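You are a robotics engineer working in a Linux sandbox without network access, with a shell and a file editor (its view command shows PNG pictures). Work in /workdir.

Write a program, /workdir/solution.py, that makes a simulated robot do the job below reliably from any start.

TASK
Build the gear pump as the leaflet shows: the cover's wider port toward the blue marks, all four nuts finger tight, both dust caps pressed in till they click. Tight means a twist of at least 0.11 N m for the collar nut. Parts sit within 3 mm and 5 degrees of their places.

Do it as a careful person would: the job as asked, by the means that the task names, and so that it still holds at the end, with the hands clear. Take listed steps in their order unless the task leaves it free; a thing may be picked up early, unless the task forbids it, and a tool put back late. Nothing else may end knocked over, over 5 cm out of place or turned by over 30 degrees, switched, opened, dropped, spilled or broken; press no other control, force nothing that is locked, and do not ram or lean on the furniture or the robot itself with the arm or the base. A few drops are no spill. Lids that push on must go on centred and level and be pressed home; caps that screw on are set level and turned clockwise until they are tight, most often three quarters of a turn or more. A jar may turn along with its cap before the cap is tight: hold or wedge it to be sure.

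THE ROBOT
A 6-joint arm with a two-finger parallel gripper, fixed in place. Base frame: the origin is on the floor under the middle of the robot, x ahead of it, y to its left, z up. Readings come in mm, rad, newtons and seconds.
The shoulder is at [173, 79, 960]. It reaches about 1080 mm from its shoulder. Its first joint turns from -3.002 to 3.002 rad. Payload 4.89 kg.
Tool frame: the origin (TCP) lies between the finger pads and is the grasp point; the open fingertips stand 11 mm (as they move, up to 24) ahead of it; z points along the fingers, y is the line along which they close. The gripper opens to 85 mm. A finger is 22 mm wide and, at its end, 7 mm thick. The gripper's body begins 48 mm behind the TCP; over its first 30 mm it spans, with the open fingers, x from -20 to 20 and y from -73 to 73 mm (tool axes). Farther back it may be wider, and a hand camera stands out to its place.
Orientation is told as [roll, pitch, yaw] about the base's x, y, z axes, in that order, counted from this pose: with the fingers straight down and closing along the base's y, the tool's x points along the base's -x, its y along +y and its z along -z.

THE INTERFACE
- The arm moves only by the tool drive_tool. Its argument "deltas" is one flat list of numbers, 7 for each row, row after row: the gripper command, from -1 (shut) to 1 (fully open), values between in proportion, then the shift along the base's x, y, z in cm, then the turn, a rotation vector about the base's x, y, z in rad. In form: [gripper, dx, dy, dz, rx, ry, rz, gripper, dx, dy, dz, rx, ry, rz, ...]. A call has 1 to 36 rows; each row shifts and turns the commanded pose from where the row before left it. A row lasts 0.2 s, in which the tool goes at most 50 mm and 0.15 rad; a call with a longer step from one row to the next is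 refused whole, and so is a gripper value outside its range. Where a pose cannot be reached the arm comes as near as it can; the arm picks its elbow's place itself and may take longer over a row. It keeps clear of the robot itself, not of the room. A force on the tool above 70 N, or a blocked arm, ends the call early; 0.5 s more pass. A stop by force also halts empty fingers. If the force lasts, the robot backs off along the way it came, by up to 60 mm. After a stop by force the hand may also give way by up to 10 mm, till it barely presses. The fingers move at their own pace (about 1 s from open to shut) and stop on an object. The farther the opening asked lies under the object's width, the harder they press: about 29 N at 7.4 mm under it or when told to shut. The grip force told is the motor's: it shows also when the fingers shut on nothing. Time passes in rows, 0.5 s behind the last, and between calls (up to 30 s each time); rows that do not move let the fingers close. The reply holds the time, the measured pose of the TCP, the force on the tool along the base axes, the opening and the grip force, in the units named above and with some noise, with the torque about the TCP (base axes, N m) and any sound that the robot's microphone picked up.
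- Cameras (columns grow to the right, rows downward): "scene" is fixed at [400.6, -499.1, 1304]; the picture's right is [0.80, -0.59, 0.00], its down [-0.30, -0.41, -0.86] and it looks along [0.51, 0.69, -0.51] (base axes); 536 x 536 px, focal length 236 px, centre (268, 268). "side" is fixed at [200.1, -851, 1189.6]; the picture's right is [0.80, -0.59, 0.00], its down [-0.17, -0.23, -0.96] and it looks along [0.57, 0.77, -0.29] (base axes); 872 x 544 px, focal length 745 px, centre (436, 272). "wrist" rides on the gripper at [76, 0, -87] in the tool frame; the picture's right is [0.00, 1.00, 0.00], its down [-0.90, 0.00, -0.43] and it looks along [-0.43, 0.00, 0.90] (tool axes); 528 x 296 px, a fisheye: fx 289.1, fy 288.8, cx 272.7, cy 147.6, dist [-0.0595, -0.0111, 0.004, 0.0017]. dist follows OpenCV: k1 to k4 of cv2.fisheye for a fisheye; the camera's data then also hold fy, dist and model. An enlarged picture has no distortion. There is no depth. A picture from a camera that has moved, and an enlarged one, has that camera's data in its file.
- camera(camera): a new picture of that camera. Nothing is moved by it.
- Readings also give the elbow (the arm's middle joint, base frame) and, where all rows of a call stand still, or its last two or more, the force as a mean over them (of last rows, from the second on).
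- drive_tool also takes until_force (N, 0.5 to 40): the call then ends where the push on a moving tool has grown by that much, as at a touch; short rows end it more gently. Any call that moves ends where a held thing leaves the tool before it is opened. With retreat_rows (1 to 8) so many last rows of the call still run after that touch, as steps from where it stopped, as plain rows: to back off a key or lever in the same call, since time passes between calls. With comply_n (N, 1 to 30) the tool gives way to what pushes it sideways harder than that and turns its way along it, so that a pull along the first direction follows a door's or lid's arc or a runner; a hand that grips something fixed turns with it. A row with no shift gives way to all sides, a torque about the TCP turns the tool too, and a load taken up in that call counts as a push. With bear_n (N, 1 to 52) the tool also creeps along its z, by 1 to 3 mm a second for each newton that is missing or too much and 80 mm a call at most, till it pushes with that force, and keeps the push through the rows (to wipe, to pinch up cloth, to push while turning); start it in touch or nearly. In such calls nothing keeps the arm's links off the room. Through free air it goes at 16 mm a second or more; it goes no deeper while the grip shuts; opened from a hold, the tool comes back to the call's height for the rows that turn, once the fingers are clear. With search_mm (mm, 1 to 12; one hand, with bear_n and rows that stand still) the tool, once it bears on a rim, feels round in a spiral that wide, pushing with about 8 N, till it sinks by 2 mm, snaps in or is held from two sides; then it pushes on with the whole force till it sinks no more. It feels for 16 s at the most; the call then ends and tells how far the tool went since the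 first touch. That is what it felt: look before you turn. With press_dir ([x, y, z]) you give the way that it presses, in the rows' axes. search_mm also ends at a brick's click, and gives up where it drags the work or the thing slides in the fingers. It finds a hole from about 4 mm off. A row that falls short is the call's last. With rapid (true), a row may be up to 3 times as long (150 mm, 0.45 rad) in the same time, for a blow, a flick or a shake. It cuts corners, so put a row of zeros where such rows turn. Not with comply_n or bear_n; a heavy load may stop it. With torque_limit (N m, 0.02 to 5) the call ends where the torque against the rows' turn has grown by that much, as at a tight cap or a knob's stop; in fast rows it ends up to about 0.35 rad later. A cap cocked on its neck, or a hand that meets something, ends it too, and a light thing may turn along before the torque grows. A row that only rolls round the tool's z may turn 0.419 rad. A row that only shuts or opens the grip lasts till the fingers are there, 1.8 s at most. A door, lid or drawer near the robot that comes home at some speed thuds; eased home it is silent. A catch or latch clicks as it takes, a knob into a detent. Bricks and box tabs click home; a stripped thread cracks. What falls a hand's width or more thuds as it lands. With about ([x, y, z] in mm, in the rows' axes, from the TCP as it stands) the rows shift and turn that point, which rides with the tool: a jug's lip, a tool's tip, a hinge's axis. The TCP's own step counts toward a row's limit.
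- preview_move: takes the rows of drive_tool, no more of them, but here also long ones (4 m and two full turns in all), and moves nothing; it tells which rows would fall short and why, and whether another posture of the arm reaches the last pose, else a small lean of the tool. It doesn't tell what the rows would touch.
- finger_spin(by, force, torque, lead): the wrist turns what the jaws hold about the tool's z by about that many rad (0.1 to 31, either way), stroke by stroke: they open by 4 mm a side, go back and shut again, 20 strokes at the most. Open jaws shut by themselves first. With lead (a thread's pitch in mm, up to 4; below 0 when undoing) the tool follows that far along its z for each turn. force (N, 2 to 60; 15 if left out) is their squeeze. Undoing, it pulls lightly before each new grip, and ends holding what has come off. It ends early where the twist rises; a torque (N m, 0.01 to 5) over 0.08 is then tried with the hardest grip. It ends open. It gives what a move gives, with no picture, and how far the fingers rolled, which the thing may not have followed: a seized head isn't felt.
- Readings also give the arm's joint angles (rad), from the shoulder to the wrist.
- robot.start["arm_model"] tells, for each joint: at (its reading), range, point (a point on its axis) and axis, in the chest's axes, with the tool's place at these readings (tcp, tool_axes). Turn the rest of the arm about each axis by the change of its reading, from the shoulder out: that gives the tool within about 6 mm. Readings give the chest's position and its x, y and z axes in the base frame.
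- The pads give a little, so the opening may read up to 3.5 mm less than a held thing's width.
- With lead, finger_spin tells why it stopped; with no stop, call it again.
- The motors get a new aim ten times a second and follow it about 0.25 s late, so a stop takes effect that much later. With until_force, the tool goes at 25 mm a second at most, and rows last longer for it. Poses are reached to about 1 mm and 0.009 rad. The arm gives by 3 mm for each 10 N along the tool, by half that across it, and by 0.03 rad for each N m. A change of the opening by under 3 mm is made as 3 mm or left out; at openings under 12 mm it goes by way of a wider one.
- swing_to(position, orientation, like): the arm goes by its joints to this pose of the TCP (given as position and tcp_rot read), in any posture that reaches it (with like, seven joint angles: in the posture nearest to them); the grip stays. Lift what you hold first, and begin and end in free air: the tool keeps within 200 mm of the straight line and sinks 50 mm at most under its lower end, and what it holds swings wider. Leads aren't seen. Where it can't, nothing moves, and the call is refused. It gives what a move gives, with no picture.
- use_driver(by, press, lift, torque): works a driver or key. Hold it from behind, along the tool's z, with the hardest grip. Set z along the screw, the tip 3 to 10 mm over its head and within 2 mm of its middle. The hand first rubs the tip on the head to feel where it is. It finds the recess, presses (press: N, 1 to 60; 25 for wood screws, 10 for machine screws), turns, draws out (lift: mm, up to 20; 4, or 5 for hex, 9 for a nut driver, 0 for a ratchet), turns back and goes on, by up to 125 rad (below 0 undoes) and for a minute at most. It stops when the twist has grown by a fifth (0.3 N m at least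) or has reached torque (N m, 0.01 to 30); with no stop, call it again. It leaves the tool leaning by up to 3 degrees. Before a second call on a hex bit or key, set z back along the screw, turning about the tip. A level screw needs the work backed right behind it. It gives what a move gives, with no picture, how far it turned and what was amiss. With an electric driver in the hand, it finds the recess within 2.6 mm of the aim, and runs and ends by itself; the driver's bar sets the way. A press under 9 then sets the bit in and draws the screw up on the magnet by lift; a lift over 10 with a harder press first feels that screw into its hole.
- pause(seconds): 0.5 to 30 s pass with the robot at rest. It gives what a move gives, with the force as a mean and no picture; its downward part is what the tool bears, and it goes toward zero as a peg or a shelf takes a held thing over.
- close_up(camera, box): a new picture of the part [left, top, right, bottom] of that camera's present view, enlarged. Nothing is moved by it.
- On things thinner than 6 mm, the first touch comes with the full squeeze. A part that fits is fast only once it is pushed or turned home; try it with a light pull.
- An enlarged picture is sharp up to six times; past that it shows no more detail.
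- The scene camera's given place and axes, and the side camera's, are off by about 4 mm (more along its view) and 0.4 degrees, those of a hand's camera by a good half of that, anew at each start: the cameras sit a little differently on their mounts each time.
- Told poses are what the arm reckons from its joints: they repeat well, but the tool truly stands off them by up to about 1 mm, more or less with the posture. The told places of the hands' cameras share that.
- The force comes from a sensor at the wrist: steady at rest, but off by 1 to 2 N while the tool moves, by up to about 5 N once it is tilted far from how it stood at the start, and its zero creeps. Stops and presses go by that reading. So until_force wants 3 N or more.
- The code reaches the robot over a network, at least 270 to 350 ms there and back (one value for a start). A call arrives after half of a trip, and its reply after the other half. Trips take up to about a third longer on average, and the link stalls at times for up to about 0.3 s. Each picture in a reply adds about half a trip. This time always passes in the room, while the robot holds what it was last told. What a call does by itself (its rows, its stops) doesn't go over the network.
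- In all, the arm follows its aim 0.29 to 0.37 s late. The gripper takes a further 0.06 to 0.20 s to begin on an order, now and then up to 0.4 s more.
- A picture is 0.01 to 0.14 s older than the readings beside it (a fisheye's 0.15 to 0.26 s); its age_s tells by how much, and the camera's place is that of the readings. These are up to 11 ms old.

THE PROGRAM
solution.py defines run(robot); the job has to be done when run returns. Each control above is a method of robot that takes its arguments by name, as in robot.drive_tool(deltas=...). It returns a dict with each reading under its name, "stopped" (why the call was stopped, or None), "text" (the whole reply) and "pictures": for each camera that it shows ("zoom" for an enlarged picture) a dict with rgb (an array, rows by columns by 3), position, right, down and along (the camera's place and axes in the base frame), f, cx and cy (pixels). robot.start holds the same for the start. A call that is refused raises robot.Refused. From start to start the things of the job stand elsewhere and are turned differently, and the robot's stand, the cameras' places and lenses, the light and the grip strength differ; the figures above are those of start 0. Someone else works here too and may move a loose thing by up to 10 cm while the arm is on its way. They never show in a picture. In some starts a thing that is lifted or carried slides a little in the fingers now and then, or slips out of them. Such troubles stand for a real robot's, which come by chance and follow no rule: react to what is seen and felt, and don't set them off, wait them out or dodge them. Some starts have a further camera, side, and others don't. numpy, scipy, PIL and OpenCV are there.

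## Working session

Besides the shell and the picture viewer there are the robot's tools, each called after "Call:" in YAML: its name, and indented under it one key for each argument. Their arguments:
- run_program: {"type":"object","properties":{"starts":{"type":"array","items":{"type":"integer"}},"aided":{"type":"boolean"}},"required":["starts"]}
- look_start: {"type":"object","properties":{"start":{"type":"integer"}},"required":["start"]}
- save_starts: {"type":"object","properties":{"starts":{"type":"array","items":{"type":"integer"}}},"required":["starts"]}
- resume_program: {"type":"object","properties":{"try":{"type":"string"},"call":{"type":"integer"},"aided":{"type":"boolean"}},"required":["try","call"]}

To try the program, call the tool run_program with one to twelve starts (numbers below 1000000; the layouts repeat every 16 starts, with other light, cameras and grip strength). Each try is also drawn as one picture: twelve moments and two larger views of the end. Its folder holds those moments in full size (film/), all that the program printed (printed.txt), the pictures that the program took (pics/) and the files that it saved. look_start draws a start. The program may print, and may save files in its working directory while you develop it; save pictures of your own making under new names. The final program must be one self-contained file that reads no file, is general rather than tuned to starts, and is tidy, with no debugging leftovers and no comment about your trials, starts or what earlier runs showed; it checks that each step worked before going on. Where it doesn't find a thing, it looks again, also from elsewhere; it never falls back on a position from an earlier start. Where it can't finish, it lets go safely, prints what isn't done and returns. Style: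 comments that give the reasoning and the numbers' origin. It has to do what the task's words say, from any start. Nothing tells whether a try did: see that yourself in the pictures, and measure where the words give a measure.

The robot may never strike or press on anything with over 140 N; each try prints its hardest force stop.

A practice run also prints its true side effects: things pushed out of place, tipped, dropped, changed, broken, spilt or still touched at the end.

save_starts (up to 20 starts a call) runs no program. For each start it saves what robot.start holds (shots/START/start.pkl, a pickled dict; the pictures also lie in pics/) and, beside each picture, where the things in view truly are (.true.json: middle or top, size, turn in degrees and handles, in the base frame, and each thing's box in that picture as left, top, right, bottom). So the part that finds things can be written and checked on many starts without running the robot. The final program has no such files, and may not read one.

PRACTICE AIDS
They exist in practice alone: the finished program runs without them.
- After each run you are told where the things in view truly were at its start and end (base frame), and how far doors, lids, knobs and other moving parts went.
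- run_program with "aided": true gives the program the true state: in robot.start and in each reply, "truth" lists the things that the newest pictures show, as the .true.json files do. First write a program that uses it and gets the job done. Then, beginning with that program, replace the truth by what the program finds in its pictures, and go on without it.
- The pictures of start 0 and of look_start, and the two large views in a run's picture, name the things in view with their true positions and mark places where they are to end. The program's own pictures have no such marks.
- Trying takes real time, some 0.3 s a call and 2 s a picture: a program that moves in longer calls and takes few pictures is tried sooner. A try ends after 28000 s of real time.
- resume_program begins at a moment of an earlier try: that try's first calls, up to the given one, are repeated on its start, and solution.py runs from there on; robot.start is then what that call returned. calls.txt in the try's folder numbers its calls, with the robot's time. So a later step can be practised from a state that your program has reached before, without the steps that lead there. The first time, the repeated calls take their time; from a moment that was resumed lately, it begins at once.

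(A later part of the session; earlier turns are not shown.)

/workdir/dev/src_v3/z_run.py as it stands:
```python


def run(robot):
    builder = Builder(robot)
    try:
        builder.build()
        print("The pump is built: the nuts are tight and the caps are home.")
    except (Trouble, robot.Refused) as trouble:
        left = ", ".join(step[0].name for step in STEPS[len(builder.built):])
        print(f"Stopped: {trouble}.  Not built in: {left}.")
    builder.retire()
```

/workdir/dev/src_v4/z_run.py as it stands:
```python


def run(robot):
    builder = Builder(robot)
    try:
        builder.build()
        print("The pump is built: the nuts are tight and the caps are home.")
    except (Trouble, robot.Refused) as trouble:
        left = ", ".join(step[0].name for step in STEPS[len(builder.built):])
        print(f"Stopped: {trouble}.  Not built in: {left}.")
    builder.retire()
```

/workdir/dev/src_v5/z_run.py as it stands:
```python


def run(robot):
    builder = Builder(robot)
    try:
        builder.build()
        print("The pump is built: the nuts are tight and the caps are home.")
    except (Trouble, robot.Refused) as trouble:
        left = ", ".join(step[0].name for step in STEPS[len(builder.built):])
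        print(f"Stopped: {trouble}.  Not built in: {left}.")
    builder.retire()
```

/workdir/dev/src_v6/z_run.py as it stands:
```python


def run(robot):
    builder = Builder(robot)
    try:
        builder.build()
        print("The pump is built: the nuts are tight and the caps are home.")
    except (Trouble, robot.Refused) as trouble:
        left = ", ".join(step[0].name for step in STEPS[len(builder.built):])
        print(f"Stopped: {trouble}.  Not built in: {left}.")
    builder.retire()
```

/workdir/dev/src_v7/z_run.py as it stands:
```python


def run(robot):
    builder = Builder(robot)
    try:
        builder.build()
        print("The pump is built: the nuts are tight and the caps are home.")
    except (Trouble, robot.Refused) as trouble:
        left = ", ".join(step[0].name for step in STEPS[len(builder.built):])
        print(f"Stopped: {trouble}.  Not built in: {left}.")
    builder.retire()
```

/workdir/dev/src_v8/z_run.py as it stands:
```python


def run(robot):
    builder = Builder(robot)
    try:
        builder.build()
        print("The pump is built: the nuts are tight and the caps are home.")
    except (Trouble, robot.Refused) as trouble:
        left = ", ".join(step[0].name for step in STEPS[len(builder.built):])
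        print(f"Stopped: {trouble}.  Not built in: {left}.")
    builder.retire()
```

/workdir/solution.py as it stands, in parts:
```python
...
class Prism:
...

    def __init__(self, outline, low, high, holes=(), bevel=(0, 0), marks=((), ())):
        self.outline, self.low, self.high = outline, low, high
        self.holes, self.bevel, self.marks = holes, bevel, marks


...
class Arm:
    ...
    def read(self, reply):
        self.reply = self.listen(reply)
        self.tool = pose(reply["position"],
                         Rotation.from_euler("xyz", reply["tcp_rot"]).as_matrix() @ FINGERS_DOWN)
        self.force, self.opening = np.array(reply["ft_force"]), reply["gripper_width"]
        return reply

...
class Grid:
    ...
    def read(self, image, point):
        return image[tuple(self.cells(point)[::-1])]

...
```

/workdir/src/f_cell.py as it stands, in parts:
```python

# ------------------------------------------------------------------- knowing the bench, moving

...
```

Call:
run_program:
  starts: [115,111,2036,2021,2007,2094]

```text
start 115: the program ran to its end; ended at 1686 s after 438 calls; force stops 0; side effects: none; picture: runs/038_start115/film.png
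truly, at the start (base frame, mm): dowel pin middle [761.0, 117.0, 775.0], turned -20.0 degrees; dowel pin middle [800.0, 102.0, 775.0], turned -20.0 degrees; drive gear middle [357.0, 432.0, 779.0], turned -136.0 degrees; idler gear middle [716.0, 133.0, 795.0], turned -20.0 degrees; thick gear housing middle [448.0, 521.0, 750.0], turned -76.0 degrees; centre plate middle [179.0, 650.0, 745.0], turned -170.0 degrees; narrow gear middle [606.0, 272.0, 745.0], turned 5.0 degrees; narrow gear middle [394.0, 214.0, 745.0], turned -57.0 degrees; thin gear housing middle [456.0, 285.0, 745.0], turned 101.0 degrees; pump cover middle [433.0, 741.0, 752.0], turned -83.0 degrees; collar nut middle [326.0, 369.0, 748.0], turned -173.0 degrees; collar nut middle [628.0, 100.0, 748.0], turned -68.0 degrees; collar nut middle [872.0, 221.0, 748.0], turned 51.0 degrees; collar nut middle [530.0, 180.0, 748.0], turned -22.0 degrees; inlet dust cap middle [667.0, 43.0, 751.0], turned -131.0 degrees; outlet dust cap middle [754.0, 254.0, 749.0], turned -110.0 degrees
truly, at the end (base frame, mm): dowel pin middle [491.0, 400.0, 803.0], turned 15.0 degrees; dowel pin middle [542.0, 349.0, 803.0], turned 16.0 degrees; drive gear middle [507.0, 384.0, 793.0], turned -45.0 degrees; idler gear middle [525.0, 366.0, 803.0], turned -65.0 degrees; thick gear housing middle [517.0, 375.0, 796.0], turned 135.0 degrees; centre plate middle [516.0, 375.0, 811.0], turned 135.0 degrees; narrow gear middle [507.0, 384.0, 821.0], turned 108.0 degrees; narrow gear middle [526.0, 366.0, 821.0], turned 70.0 degrees; thin gear housing middle [516.0, 375.0, 821.0], turned -45.0 degrees; pump cover middle [517.0, 375.0, 838.0], turned -45.0 degrees; collar nut middle [478.0, 385.0, 858.0], turned -144.0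 degrees; collar nut middle [506.0, 413.0, 858.0], turned -34.0 degrees; collar nut middle [526.0, 337.0, 858.0], turned 88.0 degrees; collar nut middle [554.0, 365.0, 858.0], turned 38.0 degrees; inlet dust cap middle [507.0, 385.0, 854.0], turned -176.0 degrees; outlet dust cap middle [526.0, 366.0, 854.0], turned 135.0 degrees
Trouble with the centre plate: a move ended early: stopped in row 7: the held thing left the tool; the commanded pose is now the measured one.
BUILT
0.4/0.79 0.0/0.99 0.3/0.86 1.5/0.85 0.4/0.91 -0.5/0.90 -0.4/0.94 -0.4/0.91 0.1/0.94 0.0/0.88 0.4/0.98 0.3/1.00 0.7/1.00 -0.1/0.99 1.4/0.94 0.9/0.96 cpu 175

start 111: the program ran to its end; ended at 1707 s after 444 calls; force stops 0; side effects: none; picture: runs/038_start111/film.png
truly, at the start (base frame, mm): dowel pin middle [846.0, -225.0, 775.0], turned -58.0 degrees; dowel pin middle [869.0, -261.0, 775.0], turned -58.0 degrees; drive gear middle [540.0, -290.0, 779.0], turned -141.0 degrees; idler gear middle [821.0, -184.0, 795.0], turned -58.0 degrees; thick gear housing middle [823.0, 137.0, 750.0], turned 85.0 degrees; centre plate middle [627.0, 250.0, 745.0], turned 58.0 degrees; narrow gear middle [591.0, -89.0, 745.0], turned 145.0 degrees; narrow gear middle [639.0, -240.0, 745.0], turned 111.0 degrees; thin gear housing middle [622.0, 74.0, 745.0], turned 31.0 degrees; pump cover middle [870.0, 289.0, 752.0], turned 164.0 degrees; collar nut middle [601.0, -5.0, 748.0], turned -118.0 degrees; collar nut middle [524.0, 65.0, 748.0], turned -85.0 degrees; collar nut middle [846.0, -351.0, 748.0], turned -154.0 degrees; collar nut middle [686.0, -168.0, 748.0], turned 97.0 degrees; inlet dust cap middle [650.0, -18.0, 751.0], turned -35.0 degrees; outlet dust cap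 middle [550.0, -146.0, 749.0], turned -93.0 degrees
truly, at the end (base frame, mm): dowel pin middle [730.0, 36.0, 802.0], turned -45.0 degrees; dowel pin middle [730.0, -36.0, 802.0], turned -45.0 degrees; drive gear middle [730.0, 12.0, 793.0], turned 162.0 degrees; idler gear middle [730.0, -13.0, 803.0], turned -144.0 degrees; thick gear housing middle [730.0, 0.0, 796.0], turned 90.0 degrees; centre plate middle [730.0, 0.0, 811.0], turned -90.0 degrees; narrow gear middle [730.0, 13.0, 821.0], turned -122.0 degrees; narrow gear middle [730.0, -13.0, 821.0], turned 64.0 degrees; thin gear housing middle [731.0, 0.0, 821.0], turned 90.0 degrees; pump cover middle [730.0, 0.0, 838.0], turned -90.0 degrees; collar nut middle [710.0, 34.0, 858.0], turned -1.0 degrees; collar nut middle [750.0, 34.0, 858.0], turned -4.0 degrees; collar nut middle [710.0, -34.0, 858.0], turned 116.0 degrees; collar nut middle [750.0, -34.0, 858.0], turned 2.0 degrees; inlet dust cap middle [730.0, 13.0, 854.0], turned -156.0 degrees; outlet dust cap middle [730.0, -14.0, 854.0], turned 90.0 degrees
Trouble with the centre plate: the centre plate did not come up: stopped in row 6: the held thing left the tool; the commanded pose is now the measured one.
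Trouble with the centre plate: the centre plate is not where it was.
BUILT
0.2/0.92 0.4/0.95 0.4/0.87 0.7/0.88 0.1/0.90 0.1/0.91 -0.7/0.97 -0.3/0.90 -0.1/0.93 0.0/0.87 -0.1/0.98 0.1/1.00 0.1/0.98 1.1/0.99 1.6/0.93 1.1/0.95 cpu 186

start 2036: the program ran to its end; ended at 1616 s after 404 calls; force stops 0; side effects: none; picture: runs/038_start2036/film.png
truly, at the start (base frame, mm): dowel pin middle [819.0, -459.0, 775.0], turned -79.0 degrees; dowel pin middle [827.0, -500.0, 775.0], turned -79.0 degrees; drive gear middle [921.0, -16.0, 779.0], turned -67.0 degrees; idler gear middle [810.0, -412.0, 795.0], turned -79.0 degrees; thick gear housing middle [664.0, 25.0, 750.0], turned 13.0 degrees; centre plate middle [814.0, 302.0, 745.0], turned 155.0 degrees; narrow gear middle [937.0, -147.0, 745.0], turned -24.0 degrees; narrow gear middle [920.0, -384.0, 745.0], turned 26.0 degrees; thin gear housing middle [625.0, -245.0, 745.0], turned 95.0 degrees; pump cover middle [899.0, 111.0, 752.0], turned 87.0 degrees; collar nut middle [745.0, -45.0, 748.0], turned 161.0 degrees; collar nut middle [713.0, -500.0, 748.0], turned -67.0 degrees; collar nut middle [809.0, -263.0, 748.0], turned 148.0 degrees; collar nut middle [888.0, -190.0, 748.0], turned 6.0 degrees; inlet dust cap middle [698.0, -202.0, 751.0], turned -119.0 degrees; outlet dust cap middle [847.0, -227.0, 749.0], turned 73.0 degrees
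truly, at the end (base frame, mm): dowel pin middle [830.0, -64.0, 802.0], turned -45.0 degrees; dowel pin middle [830.0, -136.0, 803.0], turned -60.0 degrees; drive gear middle [830.0, -87.0, 793.0], turned 18.0 degrees; idler gear middle [830.0, -113.0, 803.0], turned -143.0 degrees; thick gear housing middle [830.0, -100.0, 796.0], turned -90.0 degrees; centre plate middle [830.0, -100.0, 811.0], turned 90.0 degrees; narrow gear middle [830.0, -87.0, 821.0], turned 59.0 degrees; narrow gear middle [830.0, -113.0, 821.0], turned -45.0 degrees; thin gear housing middle [830.0, -100.0, 821.0], turned 90.0 degrees; pump cover middle [830.0, -100.0, 838.0], turned -90.0 degrees; collar nut middle [810.0, -66.0, 858.0], turned 51.0 degrees; collar nut middle [810.0, -134.0, 858.0], turned -135.0 degrees; collar nut middle [850.0, -66.0, 858.0], turned 39.0 degrees; collar nut middle [850.0, -134.0, 858.0], turned -6.0 degrees; inlet dust cap middle [830.0, -87.0, 854.0], turned 165.0 degrees; outlet dust cap middle [830.0, -114.0, 854.0], turned 89.0 degrees
BUILT
0.2/0.87 0.3/0.86 -0.0/0.85 0.6/0.84 -0.3/0.92 -0.0/0.90 -0.2/0.93 0.2/0.90 -0.4/0.94 0.0/0.82 0.0/0.98 -0.1/0.98 0.3/0.98 0.3/0.96 1.0/0.91 0.3/0.89 cpu 119

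start 2021: the program ran to its end; ended at 1634 s after 412 calls; force stops 0; side effects: none; picture: runs/038_start2021/film.png
truly, at the start (base frame, mm): dowel pin middle [706.0, -364.0, 775.0], turned -106.0 degrees; dowel pin middle [694.0, -404.0, 775.0], turned -106.0 degrees; drive gear middle [736.0, -185.0, 754.0], turned -80.0 degrees; idler gear middle [720.0, -318.0, 795.0], turned -106.0 degrees; thick gear housing middle [583.0, -78.0, 750.0], turned 93.0 degrees; centre plate middle [660.0, 122.0, 745.0], turned -13.0 degrees; narrow gear middle [612.0, -229.0, 745.0], turned -90.0 degrees; narrow gear middle [757.0, -198.0, 745.0], turned 178.0 degrees; thin gear housing middle [812.0, 122.0, 745.0], turned 153.0 degrees; pump cover middle [728.0, 313.0, 752.0], turned 1.0 degrees; collar nut middle [707.0, -203.0, 748.0], turned 103.0 degrees; collar nut middle [658.0, -132.0, 748.0], turned -156.0 degrees; collar nut middle [799.0, -427.0, 748.0], turned -132.0 degrees; collar nut middle [664.0, -461.0, 748.0], turned -48.0 degrees; inlet dust cap middle [744.0, -490.0, 751.0], turned 90.0 degrees; outlet dust cap middle [649.0, -176.0, 749.0], turned -76.0 degrees
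truly, at the end (base frame, mm): dowel pin middle [730.0, -14.0, 803.0], turned -75.0 degrees; dowel pin middle [730.0, -86.0, 802.0], turned -73.0 degrees; drive gear middle [730.0, -37.0, 793.0], turned 126.0 degrees; idler gear middle [730.0, -63.0, 803.0], turned -180.0 degrees; thick gear housing middle [730.0, -50.0, 796.0], turned 90.0 degrees; centre plate middle [730.0, -50.0, 811.0], turned -90.0 degrees; narrow gear middle [730.0, -63.0, 821.0], turned -153.0 degrees; narrow gear middle [730.0, -37.0, 821.0], turned -78.0 degrees; thin gear housing middle [730.0, -50.0, 821.0], turned 90.0 degrees; pump cover middle [730.0, -50.0, 838.0], turned -90.0 degrees; collar nut middle [750.0, -84.0, 858.0], turned 57.0 degrees; collar nut middle [710.0, -16.0, 858.0], turned 110.0 degrees; collar nut middle [750.0, -16.0, 858.0], turned 165.0 degrees; collar nut middle [710.0, -84.0, 858.0], turned -130.0 degrees; inlet dust cap middle [730.0, -37.0, 854.0], turned 30.0 degrees; outlet dust cap middle [730.0, -64.0, 854.0], turned 89.0 degrees
BUILT
0.4/0.85 0.8/0.88 0.2/0.82 0.1/0.80 0.2/0.92 -0.0/0.90 0.2/0.90 0.4/0.90 -0.0/0.92 0.0/0.74 -0.5/0.98 0.8/0.98 -0.4/0.97 0.6/0.98 1.3/0.89 1.0/0.89 cpu 125

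start 2007: the program ran to its end; ended at 1798 s after 475 calls; force stops 0; side effects: none; picture: runs/038_start2007/film.png
truly, at the start (base frame, mm): dowel pin middle [827.0, -437.0, 775.0], turned -83.0 degrees; dowel pin middle [832.0, -478.0, 775.0], turned -83.0 degrees; drive gear middle [740.0, -150.0, 779.0], turned 43.0 degrees; idler gear middle [821.0, -389.0, 795.0], turned -83.0 degrees; thick gear housing middle [748.0, 48.0, 750.0], turned -77.0 degrees; centre plate middle [911.0, 334.0, 745.0], turned -124.0 degrees; narrow gear middle [813.0, -187.0, 745.0], turned -49.0 degrees; narrow gear middle [974.0, -215.0, 745.0], turned 103.0 degrees; thin gear housing middle [908.0, 194.0, 745.0], turned -29.0 degrees; pump cover middle [977.0, 38.0, 752.0], turned -35.0 degrees; collar nut middle [828.0, 11.0, 748.0], turned 42.0 degrees; collar nut middle [977.0, -291.0, 748.0], turned -24.0 degrees; collar nut middle [698.0, -391.0, 748.0], turned -169.0 degrees; collar nut middle [743.0, -253.0, 748.0], turned 33.0 degrees; inlet dust cap middle [823.0, -110.0, 751.0], turned 0.0 degrees; outlet dust cap middle [728.0, -458.0, 749.0], turned -47.0 degrees
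truly, at the end (base frame, mm): dowel pin middle [930.0, -64.0, 802.0], turned -61.0 degrees; dowel pin middle [930.0, -136.0, 802.0], turned -45.0 degrees; drive gear middle [930.0, -87.0, 793.0], turned -18.0 degrees; idler gear middle [930.0, -113.0, 803.0], turned -145.0 degrees; thick gear housing middle [930.0, -101.0, 796.0], turned -90.0 degrees; centre plate middle [930.0, -100.0, 811.0], turned 89.0 degrees; narrow gear middle [930.0, -87.0, 821.0], turned 62.0 degrees; narrow gear middle [930.0, -113.0, 821.0], turned -9.0 degrees; thin gear housing middle [930.0, -101.0, 821.0], turned -90.0 degrees; pump cover middle [930.0, -100.0, 838.0], turned -90.0 degrees; collar nut middle [910.0, -66.0, 858.0], turned -71.0 degrees; collar nut middle [950.0, -134.0, 858.0], turned -127.0 degrees; collar nut middle [910.0, -134.0, 858.0], turned 103.0 degrees; collar nut middle [950.0, -66.0, 858.0], turned -80.0 degrees; inlet dust cap middle [930.0, -87.0, 854.0], turned -75.0 degrees; outlet dust cap middle [930.0, -114.0, 854.0], turned -90.0 degrees
Trouble with the narrow gear: a move ended early: stopped in row 13: the held thing left the tool; the commanded pose is now the measured one.
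BUILT
0.7/0.88 0.0/0.89 0.4/0.81 0.5/0.83 0.4/0.91 -0.3/0.83 0.6/0.91 1.1/0.87 0.2/0.92 0.0/0.74 0.2/0.95 0.4/0.99 0.9/0.97 0.4/0.95 0.7/0.88 0.1/0.89 cpu 170

start 2094: the program ran to its end; ended at 1784 s after 471 calls; force stops 0; side effects: none; picture: runs/038_start2094/film.png
truly, at the start (base frame, mm): dowel pin middle [773.0, -338.0, 775.0], turned -98.0 degrees; dowel pin middle [768.0, -379.0, 775.0], turned -98.0 degrees; drive gear middle [952.0, -29.0, 755.0], turned 78.0 degrees; idler gear middle [780.0, -290.0, 795.0], turned -98.0 degrees; thick gear housing middle [898.0, 169.0, 750.0], turned 143.0 degrees; centre plate middle [747.0, 382.0, 745.0], turned -150.0 degrees; narrow gear middle [752.0, -26.0, 745.0], turned -167.0 degrees; narrow gear middle [660.0, 55.0, 745.0], turned 43.0 degrees; thin gear housing middle [670.0, 131.0, 745.0], turned -14.0 degrees; pump cover middle [1017.0, 287.0, 752.0], turned 78.0 degrees; collar nut middle [854.0, -154.0, 748.0], turned 135.0 degrees; collar nut middle [687.0, -140.0, 748.0], turned 151.0 degrees; collar nut middle [673.0, -95.0, 748.0], turned -34.0 degrees; collar nut middle [748.0, 76.0, 748.0], turned -157.0 degrees; inlet dust cap middle [652.0, -13.0, 751.0], turned 91.0 degrees; outlet dust cap middle [766.0, -82.0, 749.0], turned -37.0 degrees
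truly, at the end (base frame, mm): dowel pin middle [830.0, 36.0, 803.0], turned -73.0 degrees; dowel pin middle [830.0, -36.0, 802.0], turned -74.0 degrees; drive gear middle [830.0, 13.0, 793.0], turned 90.0 degrees; idler gear middle [830.0, -13.0, 803.0], turned -179.0 degrees; thick gear housing middle [831.0, 0.0, 796.0], turned -90.0 degrees; centre plate middle [830.0, 0.0, 811.0], turned -90.0 degrees; narrow gear middle [830.0, 13.0, 821.0], turned -45.0 degrees; narrow gear middle [830.0, -13.0, 821.0], turned -45.0 degrees; thin gear housing middle [830.0, 0.0, 821.0], turned 90.0 degrees; pump cover middle [830.0, 0.0, 838.0], turned -90.0 degrees; collar nut middle [850.0, -34.0, 858.0], turned 51.0 degrees; collar nut middle [810.0, -34.0, 858.0], turned 44.0 degrees; collar nut middle [850.0, 34.0, 858.0], turned 41.0 degrees; collar nut middle [810.0, 34.0, 858.0], turned -70.0 degrees; inlet dust cap middle [831.0, 13.0, 854.0], turned 0.0 degrees; outlet dust cap middle [830.0, -14.0, 854.0], turned 89.0 degrees
BUILT
0.3/0.85 0.2/0.87 0.1/0.85 -0.1/0.81 -0.1/0.88 -0.2/0.90 -0.1/0.88 0.1/0.89 -0.1/0.93 0.0/0.83 -0.1/0.96 -0.1/0.97 0.4/0.96 0.1/0.96 0.5/0.84 0.2/0.82 cpu 175
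```

View /workdir/runs/038_start115/film.png

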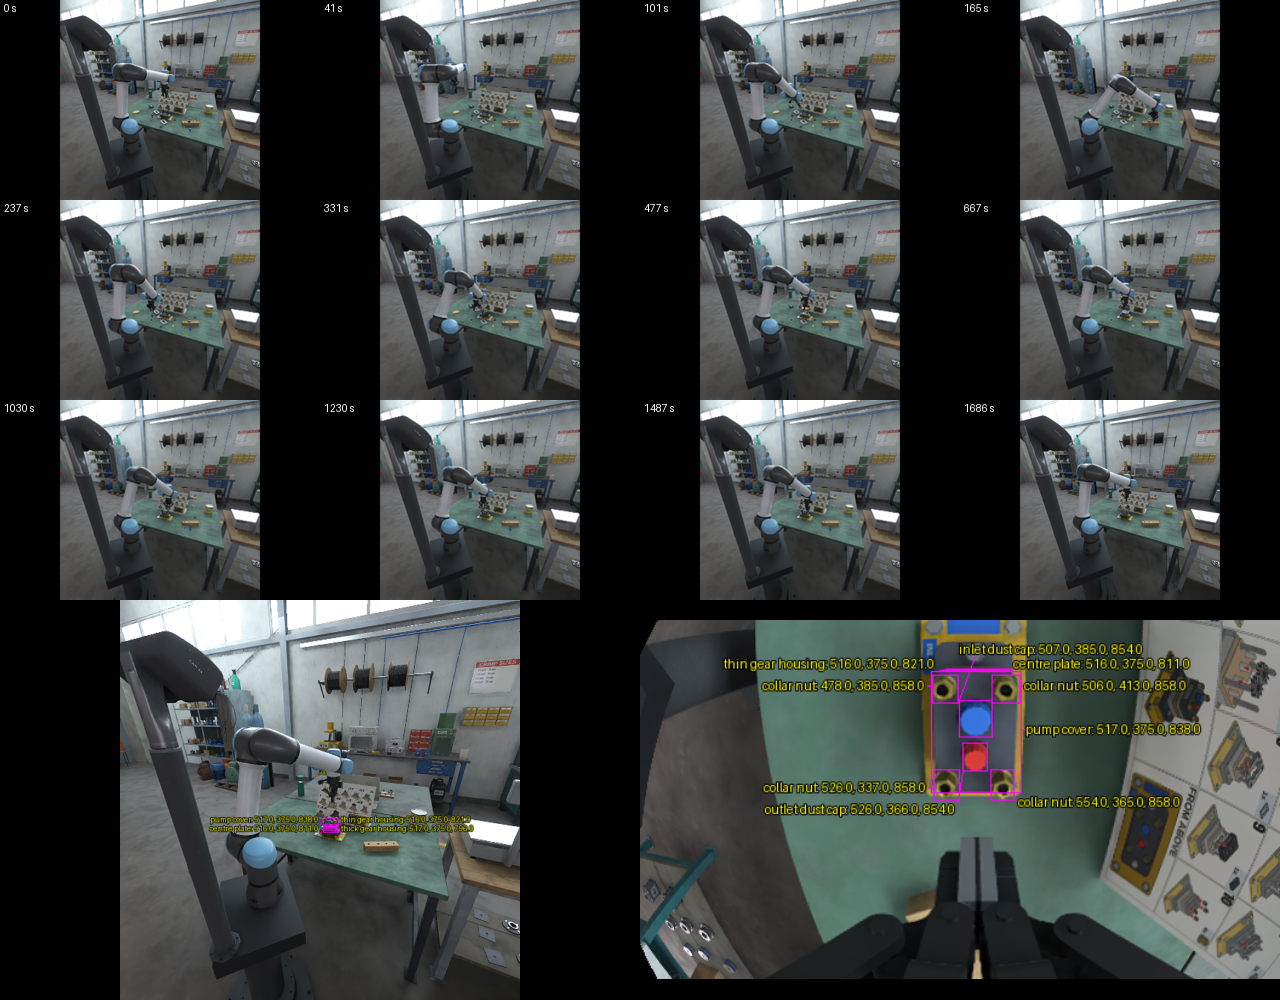

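```bash
cd /workdir && pkill -f mem.log; dev/build.sh src/z_run.py && python3 - <<'E'
import ast,re,collections
src=open('/workdir/solution.py').read(); tree=ast.parse(src)
words=collections.Counter(re.findall(r'[A-Za-z_]\w*',re.sub(r'#.*|""".*?"""','',re.sub(r'"""[\s\S]*?"""','',src))))
for n in ast.walk(tree):
    if isinstance(n,(ast.FunctionDef,ast.ClassDef)) and words[n.name]<2 and n.name not in('run','__init__'): print('unused def',n.name)
    if isinstance(n,ast.FunctionDef):
        loads={x.id for x in ast.walk(n) if isinstance(x,ast.Name) and isinstance(x.ctx,ast.Load)}
        stores={x.id for x in ast.walk(n) if isinstance(x,ast.Name) and isinstance(x.ctx,ast.Store)}|{a.arg for a in n.args.args}
        u=stores-loads-{'_','self'}
        if u: print('unused in',n.name,u)
loads={x.id for x in ast.walk(tree) if isinstance(x,ast.Name) and isinstance(x.ctx,ast.Load)}
for n in tree.body:
    if isinstance(n,ast.Assign):
        for x in ast.walk(n.targets[0]):
            if isinstance(x,ast.Name) and x.id not in loads: print('unused const',x.id)
al={x.attr for x in ast.walk(tree) if isinstance(x,ast.Attribute) and isinstance(x.ctx,ast.Load)}
print('attrs never read',{x.attr for x in ast.walk(tree) if isinstance(x,ast.Attribute) and isinstance(x.ctx,ast.Store)}-al)
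L=src.split('\n')
for i,l in enumerate(L):
    if l.startswith('# -----'): print(i+1,len(l),'blank before:',[L[i-k]=='' for k in (3,2,1)],'after:',L[i+1]=='',l[-40:])
    if l!=l.rstrip() or len(l)>120: print('style',i+1)
print(re.findall(r'.*\b(?:open\(|pickle|truth|debug|TODO|trial|start \d|earlier run).*',src))
E
grep -n "print(" solution.py; grep -n "#" solution.py | grep -v "^[0-9]*:# ----" | sed 's/^\([0-9]*\):.*# /\1: /' | cut -c1-140
```

```text
built 2111 lines
attrs never read set()
19 96 blank before: [False, True, True] after: True ------------------------------- geometry
68 96 blank before: [False, True, True] after: True --------------------------------- shapes
221 96 blank before: [False, True, True] after: True ---------------------------------- parts
379 96 blank before: [False, False, True] after: True ------------------- pictures and fitting
661 96 blank before: [False, True, True] after: True ------------------------------------ arm
834 96 blank before: [False, True, True] after: True ------------------------------ the bench
1183 95 blank before: [False, True, True] after: True -------------- knowing the bench, moving
1434 96 blank before: [False, True, True] after: True ---------------------------------- grips
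1539 96 blank before: [False, True, True] after: True --------------------- taking and setting
1879 96 blank before: [False, True, True] after: True ------------------------------- the pump
['        def misses(trial):', '            placed = nudged(frame, trial, pivot, axes)']
2086:                print(f"Trouble with the {name}: {troubles[-1]}.")
2107:        print("The pump is built: the nuts are tight and the caps are home.")
2110:        print(f"Stopped: {trouble}.  Not built in: {left}.")
223: Colours, as the logarithms of red / green and blue / green less those of the bench's paint.
226: the ways to rest on the bench
252: All sizes were measured on enlarged pictures of the parts, rectified onto their faces.  The pump's
253: frame has its origin on top of the base plate, between the bores, and x toward the blue marks.
254: crosswise, the order for the nuts
257: height of the bench top
258: top of the base plate over the bench
292: The tops of the fixture's bolt heads, which stand at any turn and so give no edges to go by.
315: What the rack holds: the kind, the hole's place along the rack, and the height of the part's foot.
317: Outlines hardly tell one end or face from the other, but tones do: the cover is darker just inside its
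318: wide port than opposite, beside the narrow one, but alike on its underside; the fixture is bluer at its
319: marks.  Each entry: the points, the way they face, the tone's weights, and the range of the difference,
320: which is 0.6 or more where there is one.
486: +6 calms dark pixels
498: the light differs a little from place to place
502: shade and gloss move the paint's hue by up to 0.1
510: the camera may set its exposure anew
511: Edges may lie two pixels apart.  Shadows only darken, and grain makes up to 4 %.
578: cells of 0.7 mm are fine enough to start a fit
590: Less its surroundings, so that clutter scores no better than a plain bench.
615: from the edge of that cluster to its middle
629: Neighbouring edge points share their errors, so each counts as good to 1 mm only.
665: of the forearm and the wrist, with the 6 mm that the arm's model may be off
684: pad
685: its back
686: knuckles
688: links
741: a stretched elbow has no reach to spare
749: The last link runs 100 mm along the tool's z to the wrist's corner.
759: whether a push fit was heard to snap in, and not to pop out again
795: The robot rounds each row to 0.1 mm; rounding the running sum keeps that from adding up.
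828: Below 88 px across, six times enlarged, there is no more detail.
903: it stands in or before a known thing, where only its edges can tell
906: Steel walls mirror the bench, and a hull takes in the gaps of teeth: up to 40 % of it may be green.
923: No part is 130 mm wide: where so much is not green, there is the leaflet or the floor.
925: back into the corners that the opening has rounded
927: A part that has rolled against the leaflet merges with it, but lies on what was `bench` before.
951: Steel walls mirror the bench, so the patch is sought at the top of the highest wide section.
957: the fixture is of several colours
959: cells to one: large things need less detail
1003: against wood, colours tell nothing
1014: Few things stand taller than they are wide.
1020: Only the leaflet is this long.  It leans away from the arm and rises 1.3 mm to the mm.
1037: a long thing's direction is known, but not which end is which
1049: far pictures disagree by up to 1 mm, so each judges the pose that suits it best
1078: A known thing also changes with the shadows and mirror images of what has come or gone,
1079: but the rack's wood never turns grey, red or blue by them.
1083: Less its surroundings, so that a patch counts only if it is of the part's size.
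1141: A silhouette hardly tells one end from the other, nor a gear's teeth from its gaps.
1152: A plain rest has less freedom to fit; with nothing near to lean on, it is all but certain.
1185: for the TCP: well over the leaflet, and any higher the arm loses much of its reach
1208: a thing with its pose in the tool frame
1209: pictures, each with the things that were known to be there
1224: the hand's points take half a megabyte at each pose
1245: about the hand's yaw, but it also tells which way round
1274: Any loose thing may have been moved into the way, so the tallest one sets the least height.
1280: A part is carried low and at half speed, so that it does not fly far should it slip.
1286: The arm follows late and cuts corners, so it gets a row's rest at each.
1314: Each new survey stands between the places of the last, to see what those had hidden.
1315: It always looks ahead, and to the sides as far as the scene camera shows the bench.
1324: Two halves, short of the corners where the fisheye shows little detail.
1343: From afar the blue marks may have been hidden.
1421: It may lie as high as the studs' tips, but is likelier to lie low.
1425: Pictures in which nothing has changed give under 0.15.  What rests plainly gets a close look yet.
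1428: A survey that missed it has taken it for clutter.
1436: half the width of a finger's pad
1476: places for the middle of the pad's tip
1488: the palm is that far behind the tips, less the 12 mm of this map's border
1498: A contact under 12 mm long lets the part pivot, the more so the farther from its middle.
1514: on its corners a nut may roll
1541: takes a part out of the rack's deepest hole, of 34 mm, and open fingers off any part
1556: in the present step: how many, and the things that the hand went for
1587: one picture cannot better the many that it was found in
1594: The wrong way up, a part fits worse by 0.06 at least; the usual way up gets the benefit of half that.
1597: Colours bear it out only against the bench, and even there not a pin, which mirrors the paint.
1618: of 10 at the most
1660: A last look, since the thing may have been moved while the arm was on its way.
1668: A fallen part may lie a little lower than it looks, and a plain wall may as well be taken deeper.
1671: Within the last 3 mm it is only what the thing lies on.
1681: 8 mm under the width gives the full squeeze; the caps are soft and light, and need less.
1683: a part that rolls between the pads levers the hand up a little
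1688: The pads centre the part and turn it to face them; along them it stays as it was.
1757: Laid with its top end toward the arm, it is next taken with the fingers pointing outward.
1855: What lies plainly on the bench is pushed rather than gripped badly, if the fingers get behind it.
1872: the part is stuck, or was not yet lifted
1881: The leaflet's steps: the part, and the place of its foot in the pump's frame (a cap's in the cover's).
1886: How far over its seat a part rests until it is screwed or pressed home.
1888: of the M8 studs
1889: N m: the 0.11 asked for, with room for the sensor's drift and the thread's own drag
1922: taken across its teeth, each of the pair turns the hand by a quarter of a tooth
1941: a single picture may take a shift for a rise
1958: it may only have slid
1963: its teeth may stand on its mate's
1967: feel round for the hole
1980: start the thread while the fingers still hold the nut level
1993: The strokes may have left the wrist near its end stop.
2006: The thread takes six turns, and a call ends after a minute, in which it makes under three.
2019: The arm gives about 0.5 mm to the newton.  Push fits take 45 N at the most.
2027: Should the click have gone unheard, a cap that stands no higher than its seat after that push is home.
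2047: more than that one part may be off
2059: the ports go with the cover, which has 0.7 mm of play on the studs
2083: A picture that shows too little may also leave a fit with nothing to work on.
```

```bash
cd /workdir && python3 - <<'E'
import re
p='src/c_vision.py'; s=open(p).read(); assert s.startswith('\n# ---'); open(p,'w').write('\n'+s)
p='src/f_cell.py'; s=open(p).read(); open(p,'w').write(s.replace('# ------------------------------------------------------------------- knowing','# -------------------------------------------------------------------- knowing',1))
E
dev/build.sh src/z_run.py; rm -rf dev/src_v8; cp -r src dev/src_v8; cp solution.py dev/final_v8.py; md5sum solution.py; tail -14 solution.py; sed -n 375,383p solution.py
```

```text
built 2112 lines
71743b9901b00fec4dcb747126f3e753  solution.py
        except Trouble:
            self.arm.go(self.arm.aim, opening=self.arm.opening + 7, rest=2)
        self.arm.go(*self.within_reach([shifted(self.arm.aim, Z * max(0, BENCH + 260 - self.arm.aim[2, 3]))]))


def run(robot):
    builder = Builder(robot)
    try:
        builder.build()
        print("The pump is built: the nuts are tight and the caps are home.")
    except (Trouble, robot.Refused) as trouble:
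        left = ", ".join(step[0].name for step in STEPS[len(builder.built):])
        print(f"Stopped: {trouble}.  Not built in: {left}.")
    builder.retire()
    def hides(self, points, eye):
        back = inverse(self.frame)
        return self.shape.hides(carry(back, points), carry(back, eye))


# ------------------------------------------------------------------------- pictures and fitting

def disc(radius):
    return cv2.getStructuringElement(cv2.MORPH_ELLIPSE, (2 * int(radius) + 1,) * 2)
```

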